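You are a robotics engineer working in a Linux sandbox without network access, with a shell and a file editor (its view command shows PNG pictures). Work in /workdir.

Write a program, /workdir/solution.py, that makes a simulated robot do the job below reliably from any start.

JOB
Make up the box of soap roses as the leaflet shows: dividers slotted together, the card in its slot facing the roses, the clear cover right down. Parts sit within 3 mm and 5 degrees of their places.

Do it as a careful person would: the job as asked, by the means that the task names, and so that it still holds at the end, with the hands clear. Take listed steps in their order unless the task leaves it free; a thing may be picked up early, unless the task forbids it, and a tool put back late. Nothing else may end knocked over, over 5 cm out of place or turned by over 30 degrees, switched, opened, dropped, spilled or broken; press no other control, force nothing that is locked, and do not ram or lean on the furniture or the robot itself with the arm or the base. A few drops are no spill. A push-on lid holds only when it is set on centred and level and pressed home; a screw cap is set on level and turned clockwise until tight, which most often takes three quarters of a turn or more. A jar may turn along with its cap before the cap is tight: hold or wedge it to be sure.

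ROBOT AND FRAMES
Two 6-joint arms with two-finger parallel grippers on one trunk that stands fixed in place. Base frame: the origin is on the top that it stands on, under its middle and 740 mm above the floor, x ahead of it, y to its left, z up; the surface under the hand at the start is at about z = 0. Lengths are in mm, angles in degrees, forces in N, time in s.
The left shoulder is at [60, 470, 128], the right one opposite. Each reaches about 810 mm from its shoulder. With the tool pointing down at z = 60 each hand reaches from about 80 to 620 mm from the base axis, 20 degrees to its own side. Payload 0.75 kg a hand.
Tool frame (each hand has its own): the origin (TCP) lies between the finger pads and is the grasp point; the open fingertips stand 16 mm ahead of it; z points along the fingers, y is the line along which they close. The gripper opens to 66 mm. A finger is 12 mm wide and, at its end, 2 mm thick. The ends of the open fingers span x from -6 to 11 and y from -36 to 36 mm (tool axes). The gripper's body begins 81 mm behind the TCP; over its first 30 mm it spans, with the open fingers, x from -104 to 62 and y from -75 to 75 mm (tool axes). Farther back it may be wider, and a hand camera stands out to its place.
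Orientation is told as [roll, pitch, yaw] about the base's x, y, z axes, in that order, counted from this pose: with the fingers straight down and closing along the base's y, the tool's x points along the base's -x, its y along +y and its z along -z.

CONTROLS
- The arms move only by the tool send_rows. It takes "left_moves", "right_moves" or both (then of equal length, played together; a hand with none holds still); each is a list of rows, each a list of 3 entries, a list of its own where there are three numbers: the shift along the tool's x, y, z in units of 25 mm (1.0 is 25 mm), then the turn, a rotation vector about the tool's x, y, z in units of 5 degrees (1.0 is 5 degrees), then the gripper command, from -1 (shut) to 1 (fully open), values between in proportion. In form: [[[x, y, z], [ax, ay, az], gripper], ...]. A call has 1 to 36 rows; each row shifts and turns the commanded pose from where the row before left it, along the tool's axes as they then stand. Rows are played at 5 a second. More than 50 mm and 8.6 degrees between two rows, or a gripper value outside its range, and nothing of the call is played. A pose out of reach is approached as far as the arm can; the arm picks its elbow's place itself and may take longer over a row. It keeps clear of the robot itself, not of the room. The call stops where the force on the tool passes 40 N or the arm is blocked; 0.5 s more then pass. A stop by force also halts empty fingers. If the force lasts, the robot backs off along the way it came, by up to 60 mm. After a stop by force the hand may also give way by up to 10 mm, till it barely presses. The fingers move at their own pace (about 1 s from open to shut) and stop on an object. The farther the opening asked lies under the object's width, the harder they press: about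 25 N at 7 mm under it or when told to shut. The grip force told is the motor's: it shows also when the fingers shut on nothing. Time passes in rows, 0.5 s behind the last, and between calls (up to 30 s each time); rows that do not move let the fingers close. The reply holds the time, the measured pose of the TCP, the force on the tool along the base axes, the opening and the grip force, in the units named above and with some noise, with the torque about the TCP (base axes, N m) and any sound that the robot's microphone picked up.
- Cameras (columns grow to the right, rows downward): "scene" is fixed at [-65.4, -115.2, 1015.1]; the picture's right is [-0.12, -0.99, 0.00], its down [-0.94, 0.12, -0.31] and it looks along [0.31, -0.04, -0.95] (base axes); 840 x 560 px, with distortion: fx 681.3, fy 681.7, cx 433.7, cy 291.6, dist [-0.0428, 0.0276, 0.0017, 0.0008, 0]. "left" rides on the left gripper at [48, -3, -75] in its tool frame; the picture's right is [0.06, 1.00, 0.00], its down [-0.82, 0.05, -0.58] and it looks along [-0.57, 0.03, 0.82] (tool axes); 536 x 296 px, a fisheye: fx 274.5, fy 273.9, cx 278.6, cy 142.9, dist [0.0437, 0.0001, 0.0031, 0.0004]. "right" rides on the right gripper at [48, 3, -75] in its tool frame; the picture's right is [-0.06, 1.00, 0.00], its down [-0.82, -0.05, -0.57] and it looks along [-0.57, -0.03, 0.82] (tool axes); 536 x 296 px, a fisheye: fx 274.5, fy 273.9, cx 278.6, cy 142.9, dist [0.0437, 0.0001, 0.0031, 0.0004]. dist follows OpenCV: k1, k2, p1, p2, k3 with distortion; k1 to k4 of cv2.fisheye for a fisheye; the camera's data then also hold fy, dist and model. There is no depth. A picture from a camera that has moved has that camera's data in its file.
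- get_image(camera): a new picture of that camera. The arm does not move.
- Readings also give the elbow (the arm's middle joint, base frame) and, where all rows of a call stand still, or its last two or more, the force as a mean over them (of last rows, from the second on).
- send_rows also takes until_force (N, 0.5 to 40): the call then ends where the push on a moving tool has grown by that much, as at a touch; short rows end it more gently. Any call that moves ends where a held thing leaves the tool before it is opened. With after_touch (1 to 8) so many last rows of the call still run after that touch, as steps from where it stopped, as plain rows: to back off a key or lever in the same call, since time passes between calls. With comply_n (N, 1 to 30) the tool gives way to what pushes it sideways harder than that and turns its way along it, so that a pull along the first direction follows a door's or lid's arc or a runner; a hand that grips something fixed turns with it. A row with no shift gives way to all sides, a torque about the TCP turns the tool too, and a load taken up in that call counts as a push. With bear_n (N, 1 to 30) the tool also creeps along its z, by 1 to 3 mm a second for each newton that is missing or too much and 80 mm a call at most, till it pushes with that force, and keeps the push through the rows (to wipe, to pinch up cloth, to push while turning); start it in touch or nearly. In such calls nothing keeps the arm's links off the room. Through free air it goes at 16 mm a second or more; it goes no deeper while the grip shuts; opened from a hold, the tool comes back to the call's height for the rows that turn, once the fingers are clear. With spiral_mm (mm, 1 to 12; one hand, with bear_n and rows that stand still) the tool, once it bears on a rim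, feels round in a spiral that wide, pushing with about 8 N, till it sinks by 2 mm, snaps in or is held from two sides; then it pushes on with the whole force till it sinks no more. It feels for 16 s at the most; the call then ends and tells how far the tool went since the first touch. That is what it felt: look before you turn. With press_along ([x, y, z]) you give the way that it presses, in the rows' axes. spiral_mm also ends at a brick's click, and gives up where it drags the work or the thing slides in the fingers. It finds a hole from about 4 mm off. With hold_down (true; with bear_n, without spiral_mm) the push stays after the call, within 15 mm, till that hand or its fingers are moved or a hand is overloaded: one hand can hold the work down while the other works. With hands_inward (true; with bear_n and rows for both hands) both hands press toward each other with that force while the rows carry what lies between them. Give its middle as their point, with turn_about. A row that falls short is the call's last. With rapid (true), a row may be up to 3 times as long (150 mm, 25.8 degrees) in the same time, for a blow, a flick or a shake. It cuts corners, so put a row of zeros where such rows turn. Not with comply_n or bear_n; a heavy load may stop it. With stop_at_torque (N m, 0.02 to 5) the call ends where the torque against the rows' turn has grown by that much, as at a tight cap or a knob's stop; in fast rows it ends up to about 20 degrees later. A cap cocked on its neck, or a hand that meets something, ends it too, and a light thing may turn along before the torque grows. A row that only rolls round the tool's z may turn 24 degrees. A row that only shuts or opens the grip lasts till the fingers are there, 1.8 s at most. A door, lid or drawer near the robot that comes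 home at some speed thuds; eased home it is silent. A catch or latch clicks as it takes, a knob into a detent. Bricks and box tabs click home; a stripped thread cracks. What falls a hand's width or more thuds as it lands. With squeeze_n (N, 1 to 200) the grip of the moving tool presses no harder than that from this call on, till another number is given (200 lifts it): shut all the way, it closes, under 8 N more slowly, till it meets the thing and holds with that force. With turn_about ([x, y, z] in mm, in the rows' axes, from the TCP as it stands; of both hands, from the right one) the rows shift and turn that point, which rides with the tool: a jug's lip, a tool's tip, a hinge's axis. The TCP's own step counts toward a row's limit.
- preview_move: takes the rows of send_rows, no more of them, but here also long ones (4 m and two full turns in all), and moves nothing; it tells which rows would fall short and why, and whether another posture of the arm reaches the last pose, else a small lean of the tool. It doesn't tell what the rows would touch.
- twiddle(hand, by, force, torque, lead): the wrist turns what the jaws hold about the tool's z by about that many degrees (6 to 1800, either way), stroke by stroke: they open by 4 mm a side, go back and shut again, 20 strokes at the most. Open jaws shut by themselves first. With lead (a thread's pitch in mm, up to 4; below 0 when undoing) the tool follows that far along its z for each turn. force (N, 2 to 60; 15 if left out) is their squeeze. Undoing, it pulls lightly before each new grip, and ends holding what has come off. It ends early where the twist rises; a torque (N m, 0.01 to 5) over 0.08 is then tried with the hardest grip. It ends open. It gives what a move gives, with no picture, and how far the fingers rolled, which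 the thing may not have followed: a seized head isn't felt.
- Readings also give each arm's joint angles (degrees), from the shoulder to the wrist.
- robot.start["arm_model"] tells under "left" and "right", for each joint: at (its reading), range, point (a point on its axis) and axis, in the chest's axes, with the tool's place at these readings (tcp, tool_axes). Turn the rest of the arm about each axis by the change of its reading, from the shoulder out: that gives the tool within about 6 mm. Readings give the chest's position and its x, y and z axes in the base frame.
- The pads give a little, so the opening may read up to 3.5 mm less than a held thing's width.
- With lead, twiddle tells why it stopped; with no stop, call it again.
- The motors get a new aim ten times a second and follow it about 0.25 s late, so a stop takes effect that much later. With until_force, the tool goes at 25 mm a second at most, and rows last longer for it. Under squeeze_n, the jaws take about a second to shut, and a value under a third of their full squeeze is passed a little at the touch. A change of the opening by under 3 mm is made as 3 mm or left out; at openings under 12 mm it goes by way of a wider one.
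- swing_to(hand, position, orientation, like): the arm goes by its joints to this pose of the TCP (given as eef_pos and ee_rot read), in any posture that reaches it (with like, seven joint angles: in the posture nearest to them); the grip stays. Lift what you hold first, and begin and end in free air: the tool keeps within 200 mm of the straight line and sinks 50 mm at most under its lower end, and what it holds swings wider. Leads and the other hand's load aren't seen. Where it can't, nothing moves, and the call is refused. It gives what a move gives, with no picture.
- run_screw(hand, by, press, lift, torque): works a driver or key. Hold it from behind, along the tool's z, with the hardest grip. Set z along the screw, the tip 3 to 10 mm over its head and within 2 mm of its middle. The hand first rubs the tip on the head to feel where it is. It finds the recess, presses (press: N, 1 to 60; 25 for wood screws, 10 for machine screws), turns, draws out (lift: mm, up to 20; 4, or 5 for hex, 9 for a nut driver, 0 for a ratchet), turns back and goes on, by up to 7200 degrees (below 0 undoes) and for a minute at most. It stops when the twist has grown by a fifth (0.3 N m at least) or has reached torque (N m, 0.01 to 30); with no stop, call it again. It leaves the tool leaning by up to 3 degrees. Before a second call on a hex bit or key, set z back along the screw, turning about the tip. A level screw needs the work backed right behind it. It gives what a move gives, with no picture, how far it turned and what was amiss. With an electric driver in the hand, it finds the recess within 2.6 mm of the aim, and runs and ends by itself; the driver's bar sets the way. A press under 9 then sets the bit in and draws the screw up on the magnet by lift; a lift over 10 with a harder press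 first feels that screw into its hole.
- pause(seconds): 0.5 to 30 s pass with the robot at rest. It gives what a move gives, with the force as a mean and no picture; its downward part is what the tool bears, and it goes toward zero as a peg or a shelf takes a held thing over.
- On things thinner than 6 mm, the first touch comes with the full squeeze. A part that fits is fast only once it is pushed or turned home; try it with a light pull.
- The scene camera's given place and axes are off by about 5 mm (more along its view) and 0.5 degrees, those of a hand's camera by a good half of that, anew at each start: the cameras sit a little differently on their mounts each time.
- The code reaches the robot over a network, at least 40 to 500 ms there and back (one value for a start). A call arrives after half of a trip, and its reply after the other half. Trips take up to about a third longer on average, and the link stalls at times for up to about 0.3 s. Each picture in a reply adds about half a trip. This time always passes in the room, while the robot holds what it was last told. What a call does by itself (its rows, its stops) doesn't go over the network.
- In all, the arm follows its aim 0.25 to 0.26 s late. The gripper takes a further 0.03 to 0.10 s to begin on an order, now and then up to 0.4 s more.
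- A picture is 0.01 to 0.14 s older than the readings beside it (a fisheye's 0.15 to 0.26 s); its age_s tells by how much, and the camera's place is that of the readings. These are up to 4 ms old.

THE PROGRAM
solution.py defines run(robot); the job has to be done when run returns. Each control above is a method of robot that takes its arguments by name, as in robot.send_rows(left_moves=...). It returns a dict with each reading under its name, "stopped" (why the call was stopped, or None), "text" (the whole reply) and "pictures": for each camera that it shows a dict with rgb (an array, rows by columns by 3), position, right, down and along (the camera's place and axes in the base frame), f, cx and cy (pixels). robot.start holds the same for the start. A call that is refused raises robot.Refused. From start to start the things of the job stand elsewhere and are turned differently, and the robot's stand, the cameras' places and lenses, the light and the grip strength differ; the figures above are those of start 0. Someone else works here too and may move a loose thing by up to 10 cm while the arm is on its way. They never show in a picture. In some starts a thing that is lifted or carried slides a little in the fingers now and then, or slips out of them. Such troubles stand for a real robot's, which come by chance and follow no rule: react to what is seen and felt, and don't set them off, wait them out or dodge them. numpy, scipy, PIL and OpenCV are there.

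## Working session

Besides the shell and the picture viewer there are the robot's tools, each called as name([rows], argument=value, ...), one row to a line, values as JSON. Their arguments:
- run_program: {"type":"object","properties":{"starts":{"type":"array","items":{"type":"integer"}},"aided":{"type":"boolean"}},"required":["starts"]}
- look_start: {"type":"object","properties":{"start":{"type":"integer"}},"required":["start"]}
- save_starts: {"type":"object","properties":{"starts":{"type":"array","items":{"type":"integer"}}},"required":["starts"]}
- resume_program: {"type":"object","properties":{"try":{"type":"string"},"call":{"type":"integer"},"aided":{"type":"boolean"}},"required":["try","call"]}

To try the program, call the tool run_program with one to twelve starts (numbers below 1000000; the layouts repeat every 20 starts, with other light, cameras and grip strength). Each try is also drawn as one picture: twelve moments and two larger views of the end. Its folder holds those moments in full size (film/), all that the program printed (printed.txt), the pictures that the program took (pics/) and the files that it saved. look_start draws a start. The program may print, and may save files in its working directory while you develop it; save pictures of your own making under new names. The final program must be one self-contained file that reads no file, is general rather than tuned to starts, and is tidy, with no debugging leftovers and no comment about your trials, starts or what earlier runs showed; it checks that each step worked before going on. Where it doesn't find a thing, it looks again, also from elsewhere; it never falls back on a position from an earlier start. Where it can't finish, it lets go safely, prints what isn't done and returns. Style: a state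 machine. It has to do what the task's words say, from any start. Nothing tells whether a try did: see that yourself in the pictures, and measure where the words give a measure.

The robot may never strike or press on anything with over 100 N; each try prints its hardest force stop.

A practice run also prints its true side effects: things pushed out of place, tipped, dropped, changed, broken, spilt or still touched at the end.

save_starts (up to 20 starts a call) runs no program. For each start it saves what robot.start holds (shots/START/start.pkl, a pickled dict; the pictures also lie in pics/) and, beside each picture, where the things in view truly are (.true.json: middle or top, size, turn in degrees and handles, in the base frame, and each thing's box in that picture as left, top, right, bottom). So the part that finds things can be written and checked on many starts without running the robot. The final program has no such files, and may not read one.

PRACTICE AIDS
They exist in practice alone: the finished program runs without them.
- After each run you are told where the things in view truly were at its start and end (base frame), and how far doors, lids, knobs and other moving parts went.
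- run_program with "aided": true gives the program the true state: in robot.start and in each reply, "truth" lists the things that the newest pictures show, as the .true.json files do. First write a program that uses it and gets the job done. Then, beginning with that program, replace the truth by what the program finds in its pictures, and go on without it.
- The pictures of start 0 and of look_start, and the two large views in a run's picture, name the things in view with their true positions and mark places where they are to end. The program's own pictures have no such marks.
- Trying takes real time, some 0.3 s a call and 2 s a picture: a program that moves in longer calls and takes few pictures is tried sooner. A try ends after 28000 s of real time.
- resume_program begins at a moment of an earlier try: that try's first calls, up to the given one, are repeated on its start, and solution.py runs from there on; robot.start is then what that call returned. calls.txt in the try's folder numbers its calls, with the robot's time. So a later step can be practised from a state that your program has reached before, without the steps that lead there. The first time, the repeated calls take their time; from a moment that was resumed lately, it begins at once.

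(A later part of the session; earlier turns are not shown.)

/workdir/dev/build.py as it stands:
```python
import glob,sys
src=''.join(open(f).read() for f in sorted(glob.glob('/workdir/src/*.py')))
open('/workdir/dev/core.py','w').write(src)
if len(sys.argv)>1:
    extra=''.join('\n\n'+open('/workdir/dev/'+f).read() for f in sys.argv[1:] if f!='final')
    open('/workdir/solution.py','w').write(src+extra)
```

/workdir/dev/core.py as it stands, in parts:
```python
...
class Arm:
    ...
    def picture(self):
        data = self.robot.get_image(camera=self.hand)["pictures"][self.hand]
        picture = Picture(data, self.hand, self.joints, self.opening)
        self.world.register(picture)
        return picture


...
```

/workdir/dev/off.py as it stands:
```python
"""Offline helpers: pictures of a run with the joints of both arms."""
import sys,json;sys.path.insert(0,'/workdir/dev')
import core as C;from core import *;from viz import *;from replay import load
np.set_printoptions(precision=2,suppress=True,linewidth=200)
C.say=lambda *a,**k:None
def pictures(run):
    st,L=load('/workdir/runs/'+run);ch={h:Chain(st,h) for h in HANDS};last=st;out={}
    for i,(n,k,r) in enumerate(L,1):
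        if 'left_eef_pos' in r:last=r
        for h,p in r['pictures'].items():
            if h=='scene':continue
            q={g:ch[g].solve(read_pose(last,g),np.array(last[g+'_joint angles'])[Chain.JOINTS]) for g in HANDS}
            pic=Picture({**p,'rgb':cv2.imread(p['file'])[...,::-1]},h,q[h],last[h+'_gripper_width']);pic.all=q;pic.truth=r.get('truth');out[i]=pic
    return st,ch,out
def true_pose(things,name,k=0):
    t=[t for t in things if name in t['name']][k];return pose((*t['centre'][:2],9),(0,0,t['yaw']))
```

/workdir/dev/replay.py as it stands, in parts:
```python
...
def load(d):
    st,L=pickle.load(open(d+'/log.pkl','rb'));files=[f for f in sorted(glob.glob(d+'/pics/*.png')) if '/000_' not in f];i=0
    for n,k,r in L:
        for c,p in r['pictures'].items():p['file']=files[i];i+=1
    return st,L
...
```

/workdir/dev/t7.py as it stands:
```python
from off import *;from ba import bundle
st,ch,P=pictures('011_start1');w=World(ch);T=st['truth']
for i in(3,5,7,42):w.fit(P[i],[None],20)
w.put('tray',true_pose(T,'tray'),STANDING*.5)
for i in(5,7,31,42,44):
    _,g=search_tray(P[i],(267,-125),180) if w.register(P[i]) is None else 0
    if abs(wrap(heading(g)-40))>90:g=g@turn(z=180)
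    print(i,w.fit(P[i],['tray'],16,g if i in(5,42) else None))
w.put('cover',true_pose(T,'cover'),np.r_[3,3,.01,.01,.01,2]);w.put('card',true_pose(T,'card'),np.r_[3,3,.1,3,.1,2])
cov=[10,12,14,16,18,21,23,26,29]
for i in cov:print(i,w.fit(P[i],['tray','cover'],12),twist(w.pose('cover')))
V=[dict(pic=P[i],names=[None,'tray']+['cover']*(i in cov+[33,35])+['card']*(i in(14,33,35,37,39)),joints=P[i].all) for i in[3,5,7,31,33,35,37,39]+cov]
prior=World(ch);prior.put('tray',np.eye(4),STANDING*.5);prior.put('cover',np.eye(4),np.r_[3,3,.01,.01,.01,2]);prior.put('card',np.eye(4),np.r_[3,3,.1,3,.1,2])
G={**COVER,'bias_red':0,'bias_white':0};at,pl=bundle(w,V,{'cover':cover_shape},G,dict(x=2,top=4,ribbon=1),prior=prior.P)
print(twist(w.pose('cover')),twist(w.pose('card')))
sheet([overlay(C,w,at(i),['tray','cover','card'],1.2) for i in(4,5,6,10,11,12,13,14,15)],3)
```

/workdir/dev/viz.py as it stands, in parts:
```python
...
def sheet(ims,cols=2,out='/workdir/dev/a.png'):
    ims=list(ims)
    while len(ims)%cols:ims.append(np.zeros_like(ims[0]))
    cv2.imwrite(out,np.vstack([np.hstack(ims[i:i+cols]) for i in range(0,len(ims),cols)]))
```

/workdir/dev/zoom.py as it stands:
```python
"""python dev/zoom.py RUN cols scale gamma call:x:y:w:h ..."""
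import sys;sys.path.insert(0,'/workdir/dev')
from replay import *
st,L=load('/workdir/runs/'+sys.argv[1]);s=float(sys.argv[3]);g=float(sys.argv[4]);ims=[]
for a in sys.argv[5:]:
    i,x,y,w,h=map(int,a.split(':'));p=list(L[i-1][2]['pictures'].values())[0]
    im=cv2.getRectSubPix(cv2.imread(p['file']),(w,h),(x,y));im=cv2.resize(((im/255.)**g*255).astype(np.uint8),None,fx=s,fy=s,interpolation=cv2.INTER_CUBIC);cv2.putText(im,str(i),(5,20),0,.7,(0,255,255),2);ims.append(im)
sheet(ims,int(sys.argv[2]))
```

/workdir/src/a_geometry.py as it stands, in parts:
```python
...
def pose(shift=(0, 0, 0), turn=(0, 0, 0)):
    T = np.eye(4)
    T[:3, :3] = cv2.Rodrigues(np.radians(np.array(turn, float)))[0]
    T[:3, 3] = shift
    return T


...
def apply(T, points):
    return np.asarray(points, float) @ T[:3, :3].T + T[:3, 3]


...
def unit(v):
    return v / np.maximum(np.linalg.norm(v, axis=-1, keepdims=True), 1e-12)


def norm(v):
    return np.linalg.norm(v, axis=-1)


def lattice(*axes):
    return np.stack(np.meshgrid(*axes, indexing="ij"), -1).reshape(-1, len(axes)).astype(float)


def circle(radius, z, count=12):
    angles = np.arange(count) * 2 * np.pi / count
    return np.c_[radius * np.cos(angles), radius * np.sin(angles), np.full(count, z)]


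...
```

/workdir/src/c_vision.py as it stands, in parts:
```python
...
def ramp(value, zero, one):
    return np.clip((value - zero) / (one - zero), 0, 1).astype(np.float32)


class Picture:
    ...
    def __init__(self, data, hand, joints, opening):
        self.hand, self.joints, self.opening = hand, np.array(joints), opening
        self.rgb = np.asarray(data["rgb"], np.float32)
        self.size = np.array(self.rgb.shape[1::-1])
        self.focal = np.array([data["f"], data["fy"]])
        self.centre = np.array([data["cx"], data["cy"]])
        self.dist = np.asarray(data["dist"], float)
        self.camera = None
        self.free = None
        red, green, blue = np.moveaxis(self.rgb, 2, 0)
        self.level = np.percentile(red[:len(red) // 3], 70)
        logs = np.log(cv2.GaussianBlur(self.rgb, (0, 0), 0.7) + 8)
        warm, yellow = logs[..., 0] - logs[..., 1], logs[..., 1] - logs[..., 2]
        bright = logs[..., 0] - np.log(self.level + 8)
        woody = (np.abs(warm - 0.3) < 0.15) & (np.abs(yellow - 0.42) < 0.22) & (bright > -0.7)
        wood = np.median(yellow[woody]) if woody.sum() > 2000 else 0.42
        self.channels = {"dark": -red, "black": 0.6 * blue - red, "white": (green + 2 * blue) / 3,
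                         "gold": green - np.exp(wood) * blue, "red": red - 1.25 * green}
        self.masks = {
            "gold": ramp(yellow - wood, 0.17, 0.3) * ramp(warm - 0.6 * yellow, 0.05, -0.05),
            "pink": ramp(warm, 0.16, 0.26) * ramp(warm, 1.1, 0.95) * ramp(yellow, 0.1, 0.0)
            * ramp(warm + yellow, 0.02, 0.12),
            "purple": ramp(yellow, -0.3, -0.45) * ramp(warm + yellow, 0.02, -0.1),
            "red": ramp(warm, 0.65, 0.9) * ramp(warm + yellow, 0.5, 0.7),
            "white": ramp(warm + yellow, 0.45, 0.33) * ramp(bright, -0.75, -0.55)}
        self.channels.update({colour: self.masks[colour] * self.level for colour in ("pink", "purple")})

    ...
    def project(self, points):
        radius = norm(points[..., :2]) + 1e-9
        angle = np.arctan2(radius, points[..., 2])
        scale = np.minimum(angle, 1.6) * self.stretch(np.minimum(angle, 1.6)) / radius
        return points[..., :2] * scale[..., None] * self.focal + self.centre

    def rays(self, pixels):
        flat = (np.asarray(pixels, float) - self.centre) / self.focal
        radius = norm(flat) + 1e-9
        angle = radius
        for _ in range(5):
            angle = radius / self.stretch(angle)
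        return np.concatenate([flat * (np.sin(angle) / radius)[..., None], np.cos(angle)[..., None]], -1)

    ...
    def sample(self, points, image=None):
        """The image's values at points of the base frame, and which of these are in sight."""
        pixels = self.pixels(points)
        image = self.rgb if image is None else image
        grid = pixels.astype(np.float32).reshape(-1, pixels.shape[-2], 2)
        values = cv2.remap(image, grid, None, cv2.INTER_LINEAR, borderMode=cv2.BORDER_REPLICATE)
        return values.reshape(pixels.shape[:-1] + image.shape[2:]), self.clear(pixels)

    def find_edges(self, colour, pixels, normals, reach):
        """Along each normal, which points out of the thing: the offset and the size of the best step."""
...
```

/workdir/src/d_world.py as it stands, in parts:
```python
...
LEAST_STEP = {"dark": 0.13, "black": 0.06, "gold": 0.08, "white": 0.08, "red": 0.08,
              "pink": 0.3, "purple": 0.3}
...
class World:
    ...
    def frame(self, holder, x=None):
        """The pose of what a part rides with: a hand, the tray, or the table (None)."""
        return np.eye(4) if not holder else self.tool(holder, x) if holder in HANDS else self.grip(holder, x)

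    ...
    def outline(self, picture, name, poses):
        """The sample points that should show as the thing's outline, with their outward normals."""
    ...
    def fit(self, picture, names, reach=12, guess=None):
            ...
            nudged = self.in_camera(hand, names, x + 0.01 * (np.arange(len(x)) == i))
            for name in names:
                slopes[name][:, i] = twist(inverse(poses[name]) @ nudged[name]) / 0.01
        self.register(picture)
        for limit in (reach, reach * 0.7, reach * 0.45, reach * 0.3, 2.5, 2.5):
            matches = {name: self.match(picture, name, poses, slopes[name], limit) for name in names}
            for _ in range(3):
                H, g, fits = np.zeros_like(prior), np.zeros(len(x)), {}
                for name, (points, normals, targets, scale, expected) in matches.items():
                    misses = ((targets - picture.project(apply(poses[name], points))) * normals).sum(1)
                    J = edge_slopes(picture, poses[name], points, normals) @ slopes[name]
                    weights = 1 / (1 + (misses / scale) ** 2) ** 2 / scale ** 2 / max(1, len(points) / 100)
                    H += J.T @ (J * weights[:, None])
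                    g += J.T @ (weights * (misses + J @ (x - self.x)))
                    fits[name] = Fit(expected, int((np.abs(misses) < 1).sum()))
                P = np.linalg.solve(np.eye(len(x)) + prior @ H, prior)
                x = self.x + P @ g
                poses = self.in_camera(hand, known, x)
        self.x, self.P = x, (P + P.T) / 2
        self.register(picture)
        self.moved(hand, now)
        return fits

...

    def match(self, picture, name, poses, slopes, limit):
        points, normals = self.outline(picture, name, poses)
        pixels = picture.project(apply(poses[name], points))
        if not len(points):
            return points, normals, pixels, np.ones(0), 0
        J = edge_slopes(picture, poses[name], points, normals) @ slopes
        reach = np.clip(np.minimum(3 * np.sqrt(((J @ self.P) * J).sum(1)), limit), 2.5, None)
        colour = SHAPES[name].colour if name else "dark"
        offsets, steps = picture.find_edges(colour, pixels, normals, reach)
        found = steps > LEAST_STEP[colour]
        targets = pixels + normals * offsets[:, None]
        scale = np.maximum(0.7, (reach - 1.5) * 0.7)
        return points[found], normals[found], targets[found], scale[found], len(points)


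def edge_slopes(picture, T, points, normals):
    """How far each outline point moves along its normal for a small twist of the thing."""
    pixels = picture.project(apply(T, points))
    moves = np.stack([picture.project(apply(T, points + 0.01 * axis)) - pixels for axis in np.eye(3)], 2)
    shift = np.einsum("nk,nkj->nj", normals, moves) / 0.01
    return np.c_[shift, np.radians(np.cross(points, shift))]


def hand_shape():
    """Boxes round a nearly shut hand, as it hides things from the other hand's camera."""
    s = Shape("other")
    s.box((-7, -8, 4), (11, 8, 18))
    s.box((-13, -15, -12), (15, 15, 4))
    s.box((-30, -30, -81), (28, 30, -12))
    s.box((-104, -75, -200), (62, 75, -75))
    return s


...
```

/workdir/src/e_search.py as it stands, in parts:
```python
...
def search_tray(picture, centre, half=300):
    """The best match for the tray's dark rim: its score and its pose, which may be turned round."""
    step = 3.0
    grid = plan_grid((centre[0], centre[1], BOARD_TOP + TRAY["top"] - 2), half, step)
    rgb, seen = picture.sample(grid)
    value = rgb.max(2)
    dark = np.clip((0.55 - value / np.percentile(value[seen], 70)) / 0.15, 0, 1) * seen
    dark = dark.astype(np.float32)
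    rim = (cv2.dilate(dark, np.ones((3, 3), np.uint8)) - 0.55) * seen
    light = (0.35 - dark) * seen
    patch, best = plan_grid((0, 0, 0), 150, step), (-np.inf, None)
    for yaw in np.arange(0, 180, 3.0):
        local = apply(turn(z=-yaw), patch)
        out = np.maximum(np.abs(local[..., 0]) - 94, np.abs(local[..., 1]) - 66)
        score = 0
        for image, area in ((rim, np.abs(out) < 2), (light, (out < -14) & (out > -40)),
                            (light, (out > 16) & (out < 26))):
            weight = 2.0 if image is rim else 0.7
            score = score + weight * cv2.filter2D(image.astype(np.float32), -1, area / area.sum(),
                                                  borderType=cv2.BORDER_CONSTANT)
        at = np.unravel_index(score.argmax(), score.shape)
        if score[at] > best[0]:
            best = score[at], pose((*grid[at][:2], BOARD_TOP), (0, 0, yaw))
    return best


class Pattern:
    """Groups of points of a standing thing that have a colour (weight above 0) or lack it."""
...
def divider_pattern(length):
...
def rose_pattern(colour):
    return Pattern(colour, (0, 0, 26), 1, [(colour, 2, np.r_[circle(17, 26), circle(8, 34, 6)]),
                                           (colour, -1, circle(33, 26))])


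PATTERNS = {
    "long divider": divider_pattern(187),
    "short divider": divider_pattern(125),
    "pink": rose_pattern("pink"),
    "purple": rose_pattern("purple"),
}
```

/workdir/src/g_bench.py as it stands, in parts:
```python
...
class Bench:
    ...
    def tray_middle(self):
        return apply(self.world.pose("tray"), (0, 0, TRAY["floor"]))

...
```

View /workdir/dev/a.png

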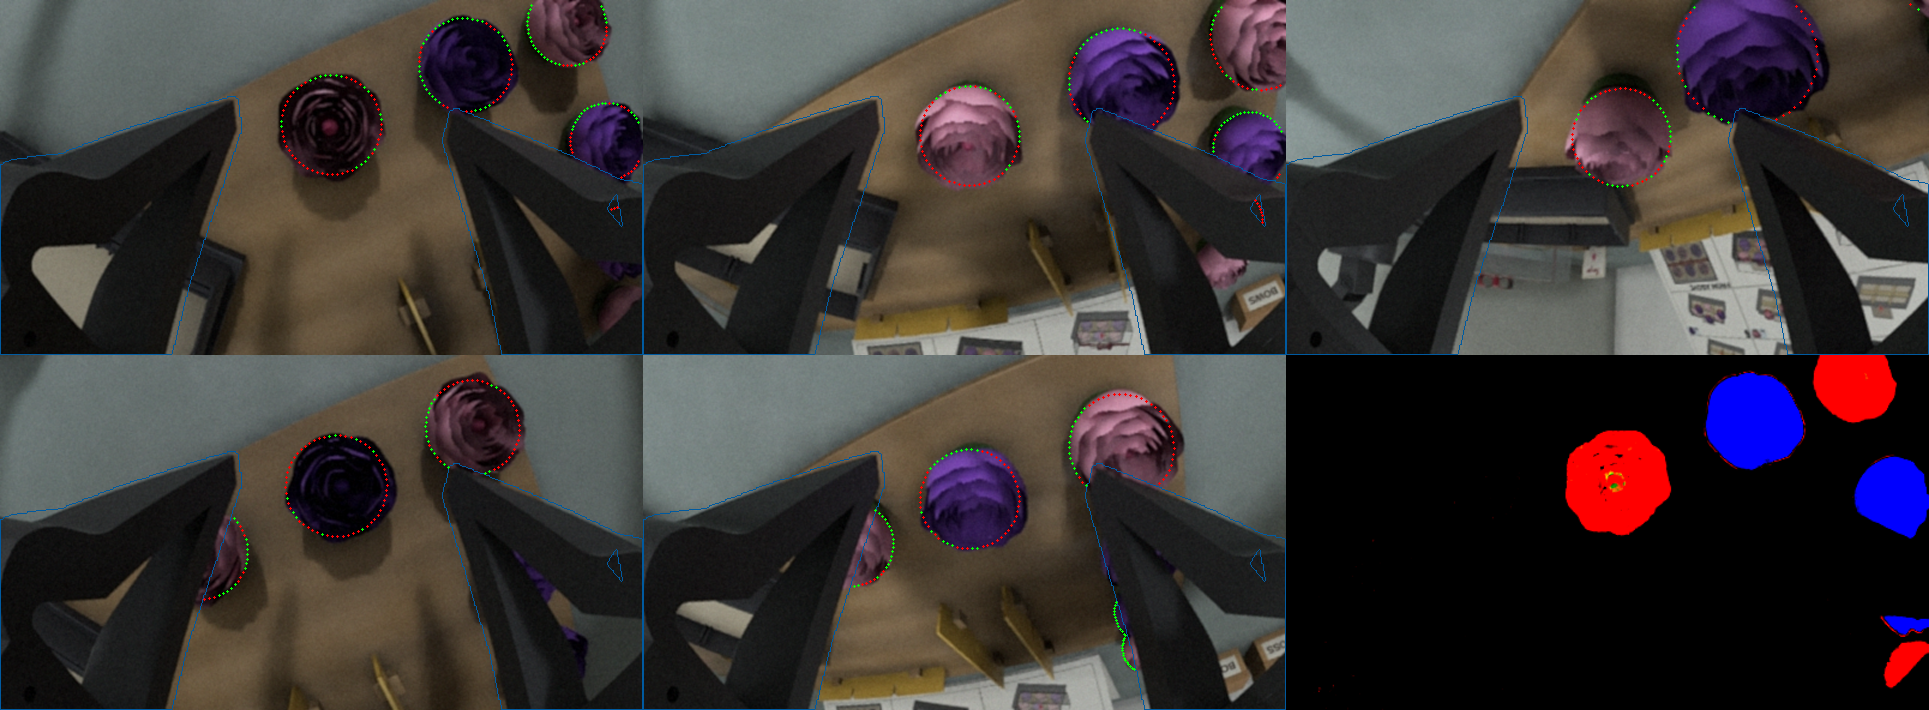

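```bash
cd /workdir && python dev/zoom.py 008_start0 2 3.5 0.7 13:270:120:270:110 39:285:120:270:110 60:260:241:270:110 43:285:120:270:110 && cp dev/a.png dev/b.png && python dev/zoom.py 011_start1 2 3.5 0.7 54:270:235:270:110 50:370:190:270:110 && python -c "
import cv2,numpy as np
cv2.imwrite('dev/a.png',np.vstack([cv2.imread('dev/b.png'),cv2.imread('dev/a.png')]))"
```

```text
(no output)
```

View /workdir/dev/a.png

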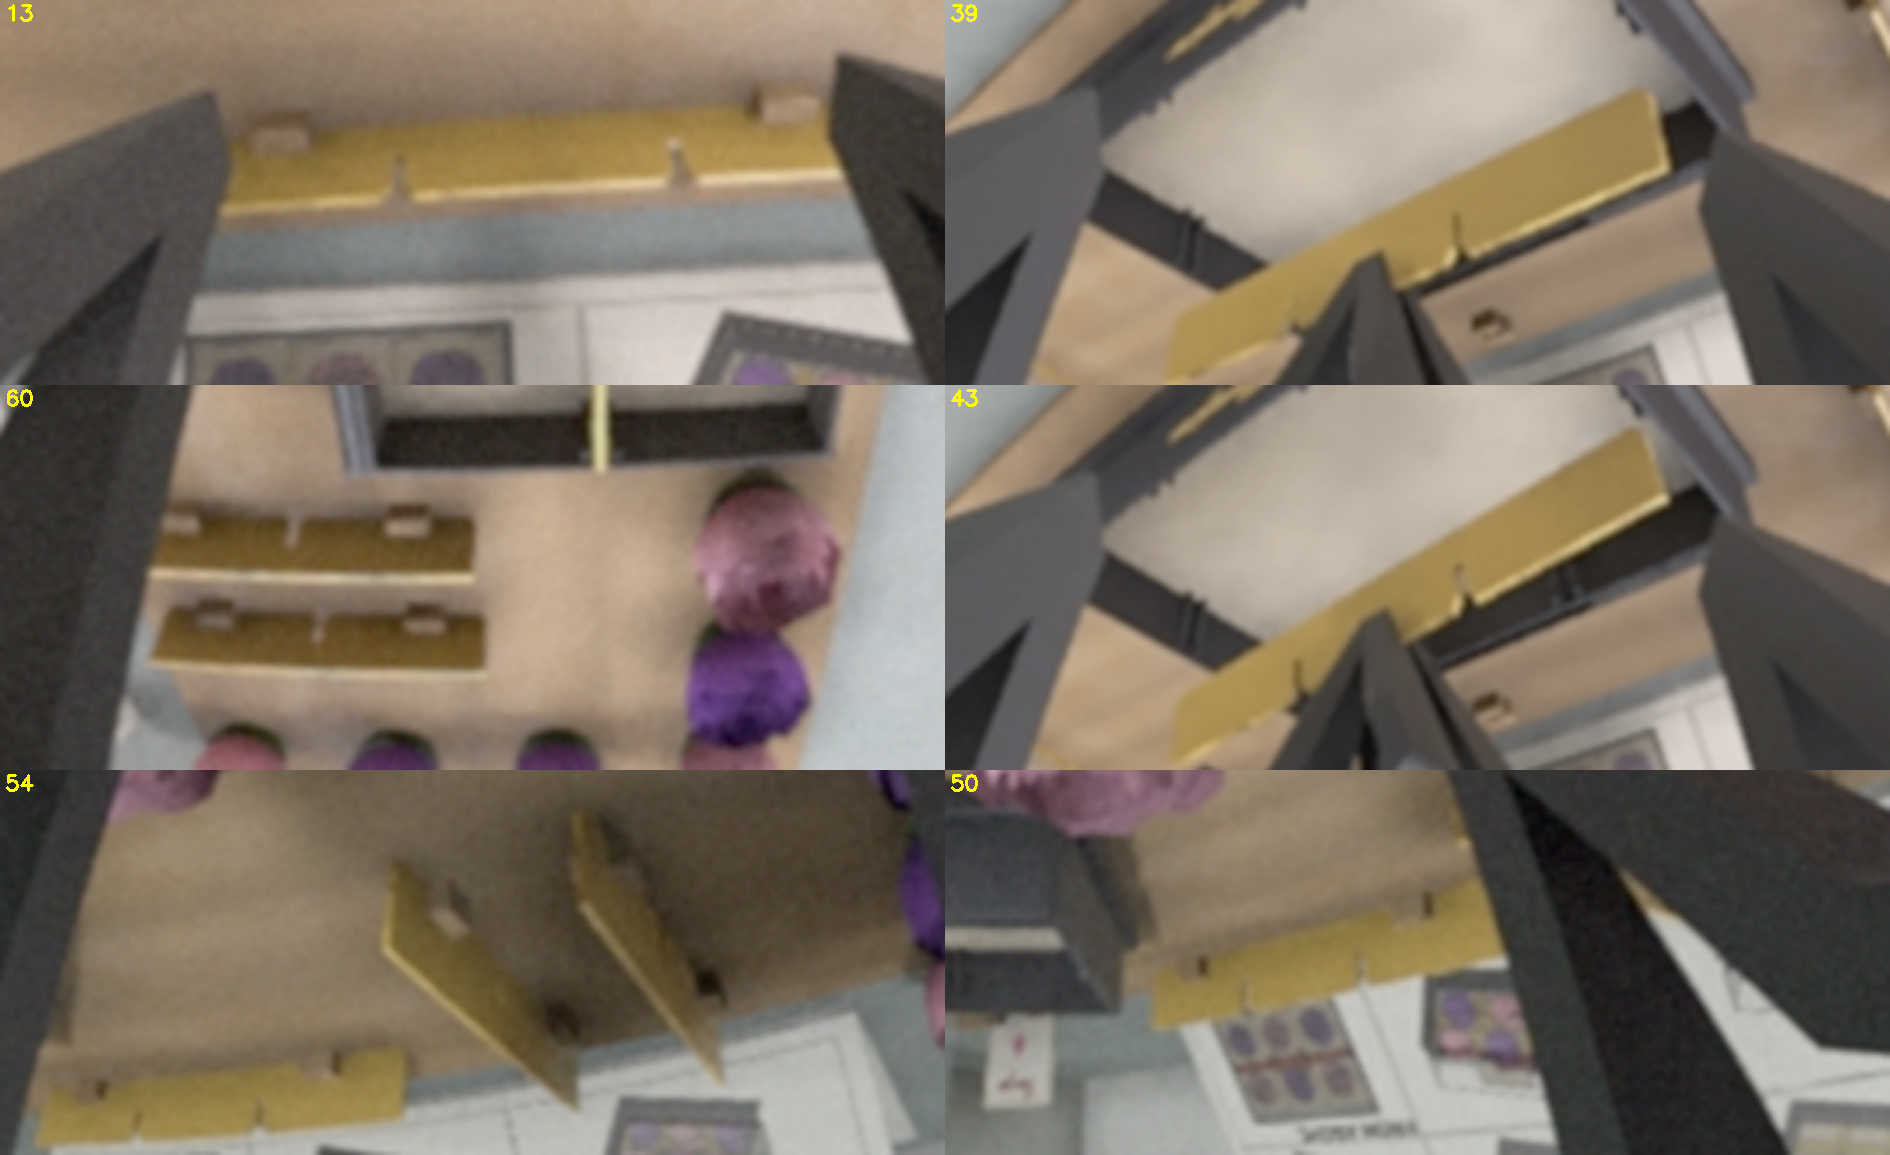

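```bash
cd /workdir && export OMP_NUM_THREADS=1 OPENBLAS_NUM_THREADS=1 && cat >> dev/t7.py <<'E'
ims=[]
for i in (4,5):
    p=at(i);g=np.stack(np.meshgrid(np.arange(-45,45,.2),[-.5],np.arange(65,-10,-.2),indexing='ij'),-1)[:,0].transpose(1,0,2)
    im=np.ascontiguousarray(p.sample(apply(w.pose('card'),g))[0][...,::-1]).astype(np.uint8)
    for z in range(0,61,10):cv2.line(im,(0,int((65-z)*5)),(20,int((65-z)*5)),(0,255,255));cv2.putText(im,str(z),(20,int((65-z)*5)),0,.4,(0,255,255))
    for x in range(-40,41,10):cv2.line(im,((x+45)*5,0),((x+45)*5,15),(0,255,255))
    ims.append(im)
sheet(ims,2)
E
cd dev && python t7.py >/dev/null; cd ..; python - <<'E'
import json,numpy as np
for s in range(20):
    th={}
    for c in('scene','right','left'):
        for t in json.load(open(f'/workdir/shots/{s}/pics/000_{c}.true.json'))['things']:th[t['name']]=t
    l=th['soap rose leaflet'];b=th['soap rose board'];t=th['gift tray'];c=th.get('clear cover');a=np.radians(l['yaw']);X=np.array([np.cos(a),np.sin(a)]);Y=np.array([-X[1],X[0]])
    f=[np.array(l['centre'][:2])+k*X*l['size'][0]/2-Y*l['size'][1]/2 for k in(-1,1)]
    print(s,'board',b['centre'][:2],b['yaw'],'leaf',np.round([f[0][0]-b['centre'][0],f[1][0]-b['centre'][0]]),'tray',np.subtract(t['centre'],b['centre'])[:2],t['yaw'],'cover',c and (np.subtract(c['centre'],b['centre'])[:2],c['yaw']))
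print(l['size'],b['size'])
E
```

```text
0 board [338.0, -169.0] -91.0 leaf [167. 160.] tray [-42.   0.] -91.0 cover (array([ -34., -335.]), -13.0)
1 board [345.0, -82.0] -92.0 leaf [168. 175.] tray [-78. -43.] 40.0 cover (array([ -47., -286.]), 180.0)
2 board [304.0, -118.0] -89.0 leaf [162. 177.] tray [-47. -17.] -104.0 cover (array([  -5., -313.]), -54.0)
3 board [320.0, -39.0] -98.0 leaf [196. 211.] tray [-42.   6.] -98.0 cover (array([ -80., -248.]), 78.0)
4 board [357.0, -146.0] -88.0 leaf [171. 164.] tray [-42.  -2.] -88.0 cover (array([ -44., -298.]), -22.0)
5 board [347.0, -170.0] -90.0 leaf [156. 156.] tray [-42.   1.] -90.0 cover (array([ -33., -288.]), -178.0)
6 board [343.0, -168.0] -91.0 leaf [186. 179.] tray [-42.   1.] -91.0 cover (array([ -82., -230.]), 99.0)
7 board [352.0, -161.0] -89.0 leaf [174. 174.] tray [-42.  -1.] -89.0 cover (array([ -20., -235.]), 1.0)
8 board [291.0, -42.0] -91.0 leaf [180. 165.] tray [-69.   1.] -171.0 cover (array([ -83., -248.]), -5.0)
9 board [359.0, -154.0] -88.0 leaf [164. 164.] tray [-42.  -2.] -88.0 cover (array([ -51., -241.]), -175.0)
10 board [342.0, -75.0] -90.0 leaf [169. 176.] tray [-70. -48.] -19.0 cover (array([ -44., -286.]), -177.0)
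11 board [352.0, -147.0] -90.0 leaf [161. 154.] tray [-41. -99.] -4.0 cover (array([ -36., -304.]), 171.0)
12 board [337.0, -138.0] -91.0 leaf [176. 176.] tray [-77.  -1.] -16.0 cover (array([ -41., -283.]), -146.0)
13 board [357.0, -161.0] -88.0 leaf [165. 172.] tray [-64. -28.] -88.0 cover (array([ -38., -311.]), -125.0)
14 board [353.0, -169.0] -89.0 leaf [162. 162.] tray [-71. -32.] 27.0 cover (array([ -22., -235.]), 1.0)
15 board [306.0, -112.0] -89.0 leaf [168. 161.] tray [-82. -20.] -149.0 cover (array([ -22., -235.]), 1.0)
16 board [345.0, -101.0] -89.0 leaf [154. 169.] tray [-68.  25.] -178.0 cover (array([ -38., -321.]), -37.0)
17 board [348.0, -167.0] -91.0 leaf [159. 174.] tray [-22. -25.] -72.0 cover (array([ -31., -234.]), -1.0)
18 board [351.0, -136.0] -90.0 leaf [166. 166.] tray [-24. -32.] -93.0 cover (array([ -27., -235.]), 0.0)
19 board [340.0, -150.0] -90.0 leaf [184. 184.] tray [-42.   0.] -90.0 cover (array([ -46., -320.]), -124.0)
[420.0, 193.0, 265.0] [660.0, 270.0, 19.0]
```

View /workdir/dev/a.png

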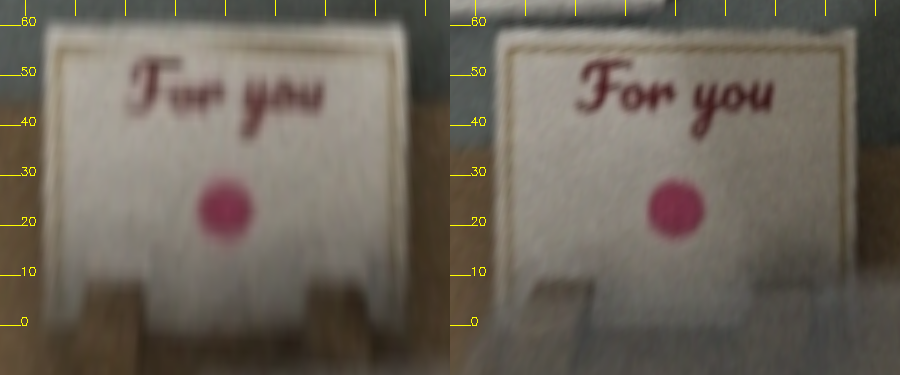

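```bash
cd /workdir && cp -r src /tmp/src_bak1 && cat > src/b_models.py <<'E'


# ---------------------------------------------------------------- the things and their shapes

class Shape:
    """Boxes that make up a thing, and sample points on the edges that may show as its outline."""
    roughness = 0.0

    def __init__(self, colour):
        self.colour = colour
        self.boxes, self.colours = np.empty((0, 6)), np.empty(0, "U6")
        self.points, self.tangents = np.empty((0, 3)), np.empty((0, 3))

    def box(self, a, b, colour=None):
        self.boxes = np.vstack([self.boxes, np.r_[np.minimum(a, b), np.maximum(a, b)]])
        self.colours = np.append(self.colours, colour or self.colour)

    def edge(self, a, b, step=4.0):
        a, b = np.array(a, float), np.array(b, float)
        count = max(1, round(norm(b - a) / step))
        shares = (np.arange(count) + 0.5) / count
        self.points = np.vstack([self.points, a + shares[:, None] * (b - a)])
        self.tangents = np.vstack([self.tangents, np.tile(unit(b - a), (count, 1))])

    def ring(self, x, front, back, z, step=4.0):
        corners = [(-x, front, z), (x, front, z), (x, back, z), (-x, back, z)]
        for a, b in zip(corners, corners[1:] + corners[:1]):
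            self.edge(a, b, step)

    def samples(self, eye):
        return self.points, self.tangents

    def hit(self, eye, rays):
        """For each ray, the distance to the first box that it meets, and that box's colour."""
        solid = self.colours != "clear"
        boxes, colours = self.boxes[solid], self.colours[solid]
        with np.errstate(divide="ignore", invalid="ignore"):
            a, b = (boxes[:, :3] - eye) / rays[:, None], (boxes[:, 3:] - eye) / rays[:, None]
        enter, leave = np.minimum(a, b).max(2), np.maximum(a, b).min(2)
        enter[(enter > leave) | (enter < 0)] = np.inf
        return enter.min(1), colours[enter.argmin(1)]

    def distance(self, points):
        """How far each point is from the thing; below 0 inside it."""
        out = np.maximum(self.boxes[:, :3] - points[:, None], points[:, None] - self.boxes[:, 3:])
        return (norm(np.maximum(out, 0)) + np.minimum(out.max(2), 0)).min(1)

    def underside(self):
        low, high = self.boxes[:, :3].min(0), self.boxes[:, 3:].max(0)
        return lattice(np.linspace(low[0], high[0], 9), np.linspace(low[1], high[1], 5), [low[2]])


class Rose:
    """A rose's petals show as a ball."""
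    middle, radius, roughness = np.array([0.0, 0.0, 24.0]), 22.7, 1.6

    def __init__(self, colour):
        self.colour = colour

    def samples(self, eye):
        sight = self.middle - eye
        sine = min(self.radius / norm(sight), 0.99)
        outward = circle(1, 0, 60) @ np.linalg.svd(sight[None])[2][[1, 2, 0]]
        points = self.middle + self.radius * (np.sqrt(1 - sine ** 2) * outward - sine * unit(sight))
        return points, np.cross(unit(sight), outward)

    def hit(self, eye, rays):
        sight = self.middle - eye
        along = rays @ sight
        inside = self.radius ** 2 - sight @ sight + along ** 2
        distance = np.where((inside > -1e-6) & (along > 0), along - np.sqrt(np.abs(inside)), np.inf)
        return distance, np.full(len(rays), self.colour)

    def distance(self, points):
        return norm(points - self.middle) - self.radius

    def underside(self):
        return circle(18, 0)


BOARD_TOP = 9.0

# The tray's axes: x along its length, y towards the card's pocket, z up from its foot.
INNER, FRONT, BACK, MIDDLE, POCKET = 94.0, -66.0, 60.0, -3.0, 64.0
FLOOR, LEDGE, RIM, PITCH = 10.5, 10.0, 36.0, 63.0
COVER_TOP = 68.8


def tray_shape():
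    s = Shape("black")
    s.box((-INNER, FRONT, 1), (INNER, BACK, FLOOR), "cream")
    s.box((-102, -74, 0), (102, 74, LEDGE))
    for x, y, height in ((95.7, 67.8, RIM), (97.0, 69.1, RIM - 4)):
        s.ring(x, -y, y, height)
        for side, face in ((-1, FRONT), (1, BACK)):
            s.box((-x, face, 0), (x, side * y, height))
            s.box((side * INNER, -y, 0), (side * x, y, height))
    for corner in itertools.product((-x, x), (-y, y)):
        s.edge((*corner, LEDGE + 2), (*corner, RIM - 5))
    for height in (FLOOR, RIM):
        s.ring(INNER, FRONT, BACK, height)
    for height in (0, LEDGE):
        s.ring(102, -74, 74, height, 6.0)
    guides = [((side * INNER, MIDDLE, 0), (-side, 0, 0)) for side in (-1, 1)]
    guides += [((side * PITCH / 2, y, 0), (0, way, 0)) for side in (-1, 1) for y, way in ((FRONT, 1), (BACK, -1))]
    for foot, inward in guides:
        out, across = np.array(inward) * 4.0, np.cross(inward, (0, 0, 1))
        low, high = np.array([0, 0, FLOOR]), np.array([0, 0, RIM - 8])
        for side in (-1, 1):
            a, b = foot + across * side * 1.5, foot + across * side * 4.8
            s.box(a + low, b + out + high + (0, 0, 3))
            s.edge(a + out + low, b + out + low)
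            for p in (a, b):
                s.edge(p + low + out * 0.3, p + out + low, 2.0)
                s.edge(p + out + low, p + out + high, 3.0)
    return s


def plate_shape(colour, length, thickness, height, notches=()):
    """An upright plate along x, with its foot at z = 0; notches are (x, z0, z1)."""
    s = Shape(colour)
    s.length, s.height = length, height
    x, y = length / 2, thickness / 2
    cuts = [-x] + [n[0] + side * 1.4 for n in notches for side in (-1, 1)] + [x]
    for i, (x0, x1) in enumerate(zip(cuts, cuts[1:])):
        if i % 2:
            _, z0, z1 = notches[i // 2]
            s.box((x0, -y, 0 if z0 else z1), (x1, y, z0 if z0 else height))
            for xe, ye in itertools.product((x0, x1), (-y, y)):
                s.edge((xe, ye, z0 + 3), (xe, ye, z1 - 4), 3.0)
            continue
        s.box((x0, -y, 0), (x1, y, height))
        for ye, z in itertools.product((-y, y), (0, height)):
            s.edge((x0 + 3, ye, z), (x1 - 3, ye, z), 3.0)
    for xe in (-x, x):
        for ye in (-y, y):
            s.edge((xe, ye, 3), (xe, ye, height - 1), 2.0)
        s.edge((xe, -0.3, height), (xe, 0.3, height), 0.2)
    return s


def cover_shape():
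    """The clear cover shows by its ribbon, which runs along x over the top and down both ends."""
    s = Shape("red")
    x, y, top = 100.15, 5.9, COVER_TOP
    s.box((-100, -72, 0), (100, 72, top), "clear")
    s.box((-x, -y, top - 0.2), (x, y, top))
    s.box((-37, -17, top), (37, 17, 87), "other")
    for end in (-1, 1):
        s.box((end * x, -y, 0), (end * (x - 0.2), y, top))
        s.edge((end * x, 2 - y, top), (end * x, y - 2, top), 1.5)
        for side in (-y, y):
            s.edge((end * 39, side, top), (end * (x - 2), side, top), 2.5)
            s.edge((end * x, side, 4), (end * x, side, top - 2), 3.0)
    return s


def cells(*places):
    return [pose((column * PITCH, MIDDLE + row * 32, FLOOR)) for column, row in places]


# The leaflet's steps: each kind of part, its shape, and its seats in the tray's frame.
STEPS = {
    "long divider": (plate_shape("gold", 187, 2, 28, [(side * PITCH / 2, 14, 28) for side in (-1, 1)]),
                     [pose((0, MIDDLE, FLOOR))]),
    "short divider": (plate_shape("gold", 125, 2, 28, [(0, 0, 14)]),
                      [pose((side * PITCH / 2, MIDDLE, FLOOR), (0, 0, 90)) for side in (-1, 1)]),
    "card": (plate_shape("white", 72, 1, 58), [pose((0, POCKET, FLOOR))]),
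    "pink rose": (Rose("pink"), cells((-1, 1), (1, 1), (0, -1))),
    "purple rose": (Rose("purple"), cells((0, 1), (-1, -1), (1, -1))),
    "cover": (cover_shape(), [pose((0, 0, LEDGE))]),
}
KIND = {f"{kind} {i + 1}" if len(seats) > 1 else kind: kind
        for kind, (_, seats) in STEPS.items() for i in range(len(seats))}
SHAPES = {"tray": tray_shape(), **{name: STEPS[kind][0] for name, kind in KIND.items()}}


# ---------------------------------------------------------------- the hand's shape

FINGER_TIP = np.array([2.6, 0.0, 16.0])
FULL_OPENING = 66.0

# Convex pieces of one finger, with y counted from its inner face.
FINGER_PIECES = (
    [(7.7, 0, 16), (-2.5, 0, 16), (7.7, 1.7, 16), (-2.5, 1.7, 16),
     (17, 4.5, -30.6), (-19.3, 4.7, -30.6), (17, 21.6, -30.6), (-19.3, 21.6, -30.6)],
    [(-19.3, 4.7, -30.6), (-30, 7.7, -60), (-30, 30, -60), (5, 7.7, -62), (5, 30, -62), (10, 21, -30.6)],
    [(23.6, 6, -43), (23.6, 19.5, -43), (25, 23, -50), (24, 24.5, -57), (24, 7, -57), (17, 21.6, -31),
     (12, 26, -60), (12, 7, -60)],
    [(22, 7, -58), (22, 23, -58), (22, 27, -74), (22, 8, -74), (0, 27, -70), (0, 8, -70)])
FINGER_SKIN = np.vstack([np.linspace(FINGER_PIECES[0][:4], FINGER_PIECES[0][4:], 18).reshape(-1, 3),
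                         *FINGER_PIECES[1:]])
BODY_SKIN = np.vstack([lattice(np.linspace(-110, 68, 9), np.linspace(-81, 81, 8), [-75]),
                       lattice([-110, 68], [-81, 0, 81], [-130]), lattice([48, 70], [-24, 0, 24], [-58])])


def hand_points(opening):
    finger = FINGER_SKIN + (0, opening / 2, 0)
    return np.vstack([finger, finger * (1, -1, 1), BODY_SKIN])


def hand_shape():
    """Boxes round a nearly shut hand, as it hides things from the other hand's camera."""
    s = Shape("other")
    s.box((-7, -8, 4), (11, 8, 18))
    s.box((-13, -15, -12), (15, 15, 4))
    s.box((-30, -30, -81), (28, 30, -12))
    s.box((-104, -75, -200), (62, 75, -75))
    return s


HAND_SHAPE = hand_shape()


def finger_edges(opening):
    """Points on the fingers' straight outline edges, their tangents, and the way into the finger."""
    lines = (((5.6, 0.1, 16), (-0.4, 0.1, 16), 5, (0, 1, 0)),
             ((-4.3, 0.63, 10.7), (-25.2, 6.4, -47.3), 24, (0, 1, 0)),
             ((8.2, 2.85, 13.2), (15.2, 17.6, -21.3), 16, (-1, 0, 0)))
    points, tangents, inward = [], [], []
    for side, (a, b, count, into) in itertools.product((-1, 1), lines):
        mirror = np.array([1, side, 1])
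        points.append((np.linspace(a, b, count) + (0, opening / 2, 0)) * mirror)
        tangents.append(np.tile(unit(np.subtract(b, a)) * mirror, (count, 1)))
        inward.append(np.tile(into * mirror, (count, 1)))
    return np.vstack(points), np.vstack(tangents), np.vstack(inward)
E
python - <<'E'
s=open('src/d_world.py').read()
s=s[:s.index("\n\ndef hand_shape")]
s=s.replace('''                for name, (points, normals, targets, scale, expected) in matches.items():''','''                for name, (points, normals, targets, scale, slack, expected) in matches.items():''')
s=s.replace('''/ scale ** 2 / max(1, len(points) / 100)''','''/ scale ** 2 / max(1, len(points) / 100)''').replace("(np.abs(misses) < 1).sum()","(np.abs(misses) < slack).sum()")
a=s.index("    def match(self");b=s.index("\n\ndef edge_slopes")
s=s[:a]+'''    def match(self, picture, name, poses, slopes, limit):
        """Outline points with the picture's edges next to them, how far to trust these, and the count."""
        points, normals = self.outline(picture, name, poses)
        seen = apply(poses[name], points)
        pixels = picture.project(seen)
        if not len(points):
            return points, normals, pixels, np.ones(0), 1, 0
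        colour, roughness = (SHAPES[name].colour, SHAPES[name].roughness) if name else ("dark", 0)
        slack = max(1, 1.5 * roughness * picture.focal[0] / norm(seen).mean())
        J = edge_slopes(picture, poses[name], points, normals) @ slopes
        reach = np.clip(np.minimum(3 * np.sqrt(((J @ self.P) * J).sum(1)), limit), 2.5 * slack, None)
        offsets, steps = picture.find_edges(colour, pixels, normals, reach)
        found = steps > LEAST_STEP[colour]
        targets = pixels + normals * offsets[:, None]
        scale = np.maximum(0.7, (reach - 1.5) * 0.7)
        return points[found], normals[found], targets[found], scale[found], slack, len(points)
'''+s[b:]
open('src/d_world.py','w').write(s)
s=open('src/e_search.py').read()
s=s.replace('TRAY["top"]','RIM')
s=s[:s.index("PATTERNS = {")]+'''PATTERNS = {
    "long divider": divider_pattern(187),
    "short divider": divider_pattern(125),
    "card": Pattern("ink", (0, 0, 23), 360, [
        ("ink", 1, lattice([-2, 2], [0], [21, 25])),
        ("script", 1, lattice([-16, -8, 8, 16], [0], [46])),
        ("ink", -1, np.r_[lattice([-28, -12, 12, 28], [0], [16, 24, 33]), lattice([-28, 28], [0], [46])]),
        ("white", 2, lattice([-28, -14, 14, 28], [0], [16, 25, 34])),
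        ("white", -1, np.r_[lattice([-43, 43], [0], [8, 20]), lattice([-25, 0, 25], [0], [-8])])]),
    "pink rose": rose_pattern("pink"),
    "purple rose": rose_pattern("purple"),
    "cover": Pattern("red", (0, 0, COVER_TOP + 8), 180, [
        ("red", 3, lattice([-90, -75, -60, -45, 45, 60, 75, 90], [0], [COVER_TOP])),
        ("red", 1, lattice([-26, 26], [-9, 9], [COVER_TOP + 10])),
        ("red", -1, lattice([-80, -60, 60, 80], [-14, 14], [COVER_TOP])),
        ("red", -0.5, lattice([-115, 115], [0], [COVER_TOP + 3]))]),
}
'''
open('src/e_search.py','w').write(s)
s=open('src/c_vision.py').read()
s=s.replace('''            "white": ramp(warm + yellow, 0.45, 0.33) * ramp(bright, -0.75, -0.55)}
''','''            "ink": ramp(warm - yellow, 0.08, 0.2),
            "white": ramp(yellow / wood, 0.75, 0.6) * ramp(warm, 0.22, 0.16) * ramp(bright, -0.9, -0.6)}
        self.masks["script"] = cv2.dilate(self.masks["ink"], np.ones((3, 3), np.uint8))
''')
open('src/c_vision.py','w').write(s)
s=open('src/g_bench.py').read()
s=s.replace('TRAY["floor"]','FLOOR');open('src/g_bench.py','w').write(s)
E
python dev/build.py; cat dev/t5.py
```

```text
from load import *
def calibrated(s,say=print):
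    st,ch,P,th=load_pics('007',s);w=World(ch);w.joints['left']=w.joints['left']+[-40,0,0,0,0,0]
    for i in(0,1):w.moved('right',P[i].joints);f=w.fit(P[i],[None],20)
    w.moved('right',P[0].joints);w.register(P[0]);sc,T=search_tray(P[0],(300,-150))
    f=w.choose([P[0],P[5],P[4]],'tray',[T,T@turn(z=180)],STANDING*40);say(s,round(sc,2),f,end=' ')
    for i in(3,1):say(w.fit(P[i],[None,'tray'],16)['tray'],end=' ')
    w.moved('right',P[2].joints)
    for i in(6,7):w.fit(P[i],[None],20)
    w.register(P[8]);sc,T=search_tray(P[8],(300,-150));U=w.pose('tray');say('| left',round(sc,2),(T-U)[:2,3],wrap(heading(T)-heading(U),180).round(1),end=' ')
    for i in(8,7,9):say(w.fit(P[i],[None,'tray'],40 if i==8 else 16)['tray'],end=' ')
    t=[t for t in th if t['name']=='gift tray'][0];say(twist(w.pose('tray'))[[0,1]]-t['centre'][:2],wrap(heading(w.pose('tray'))-t['yaw']).round(1))
    for p in P:w.register(p)
    return w,P,th
if __name__=='__main__':
  for s in (1,4,8,10,13,16):
    w,P,th=calibrated(s);t0=time.time()
    for k,nm,c in(('long divider','long divider',1),('short divider','short divider',2),('pink','pink soap rose',3),('purple','purple soap rose',3)):
        out=[]
        for r,T in PATTERNS[k].search([P[i] for i in(0,4,6,7)],lambda p:(p[:,0]<560)&(p[:,0]>100)&(abs(p[:,1])<600),c+1):
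            t=min([t for t in th if t['name']==nm],key=lambda t:norm(T[:2,3]-t['centre'][:2]));out.append(f"{r:.2f}{np.rint(T[:2,3]-t['centre'][:2]).astype(int)}"+(f"{wrap(heading(T)-t['yaw'],180):.0f}" if c<3 else ''))
        print('   ',k,*out)
    print('   ',round(time.time()-t0,1),'s')
```

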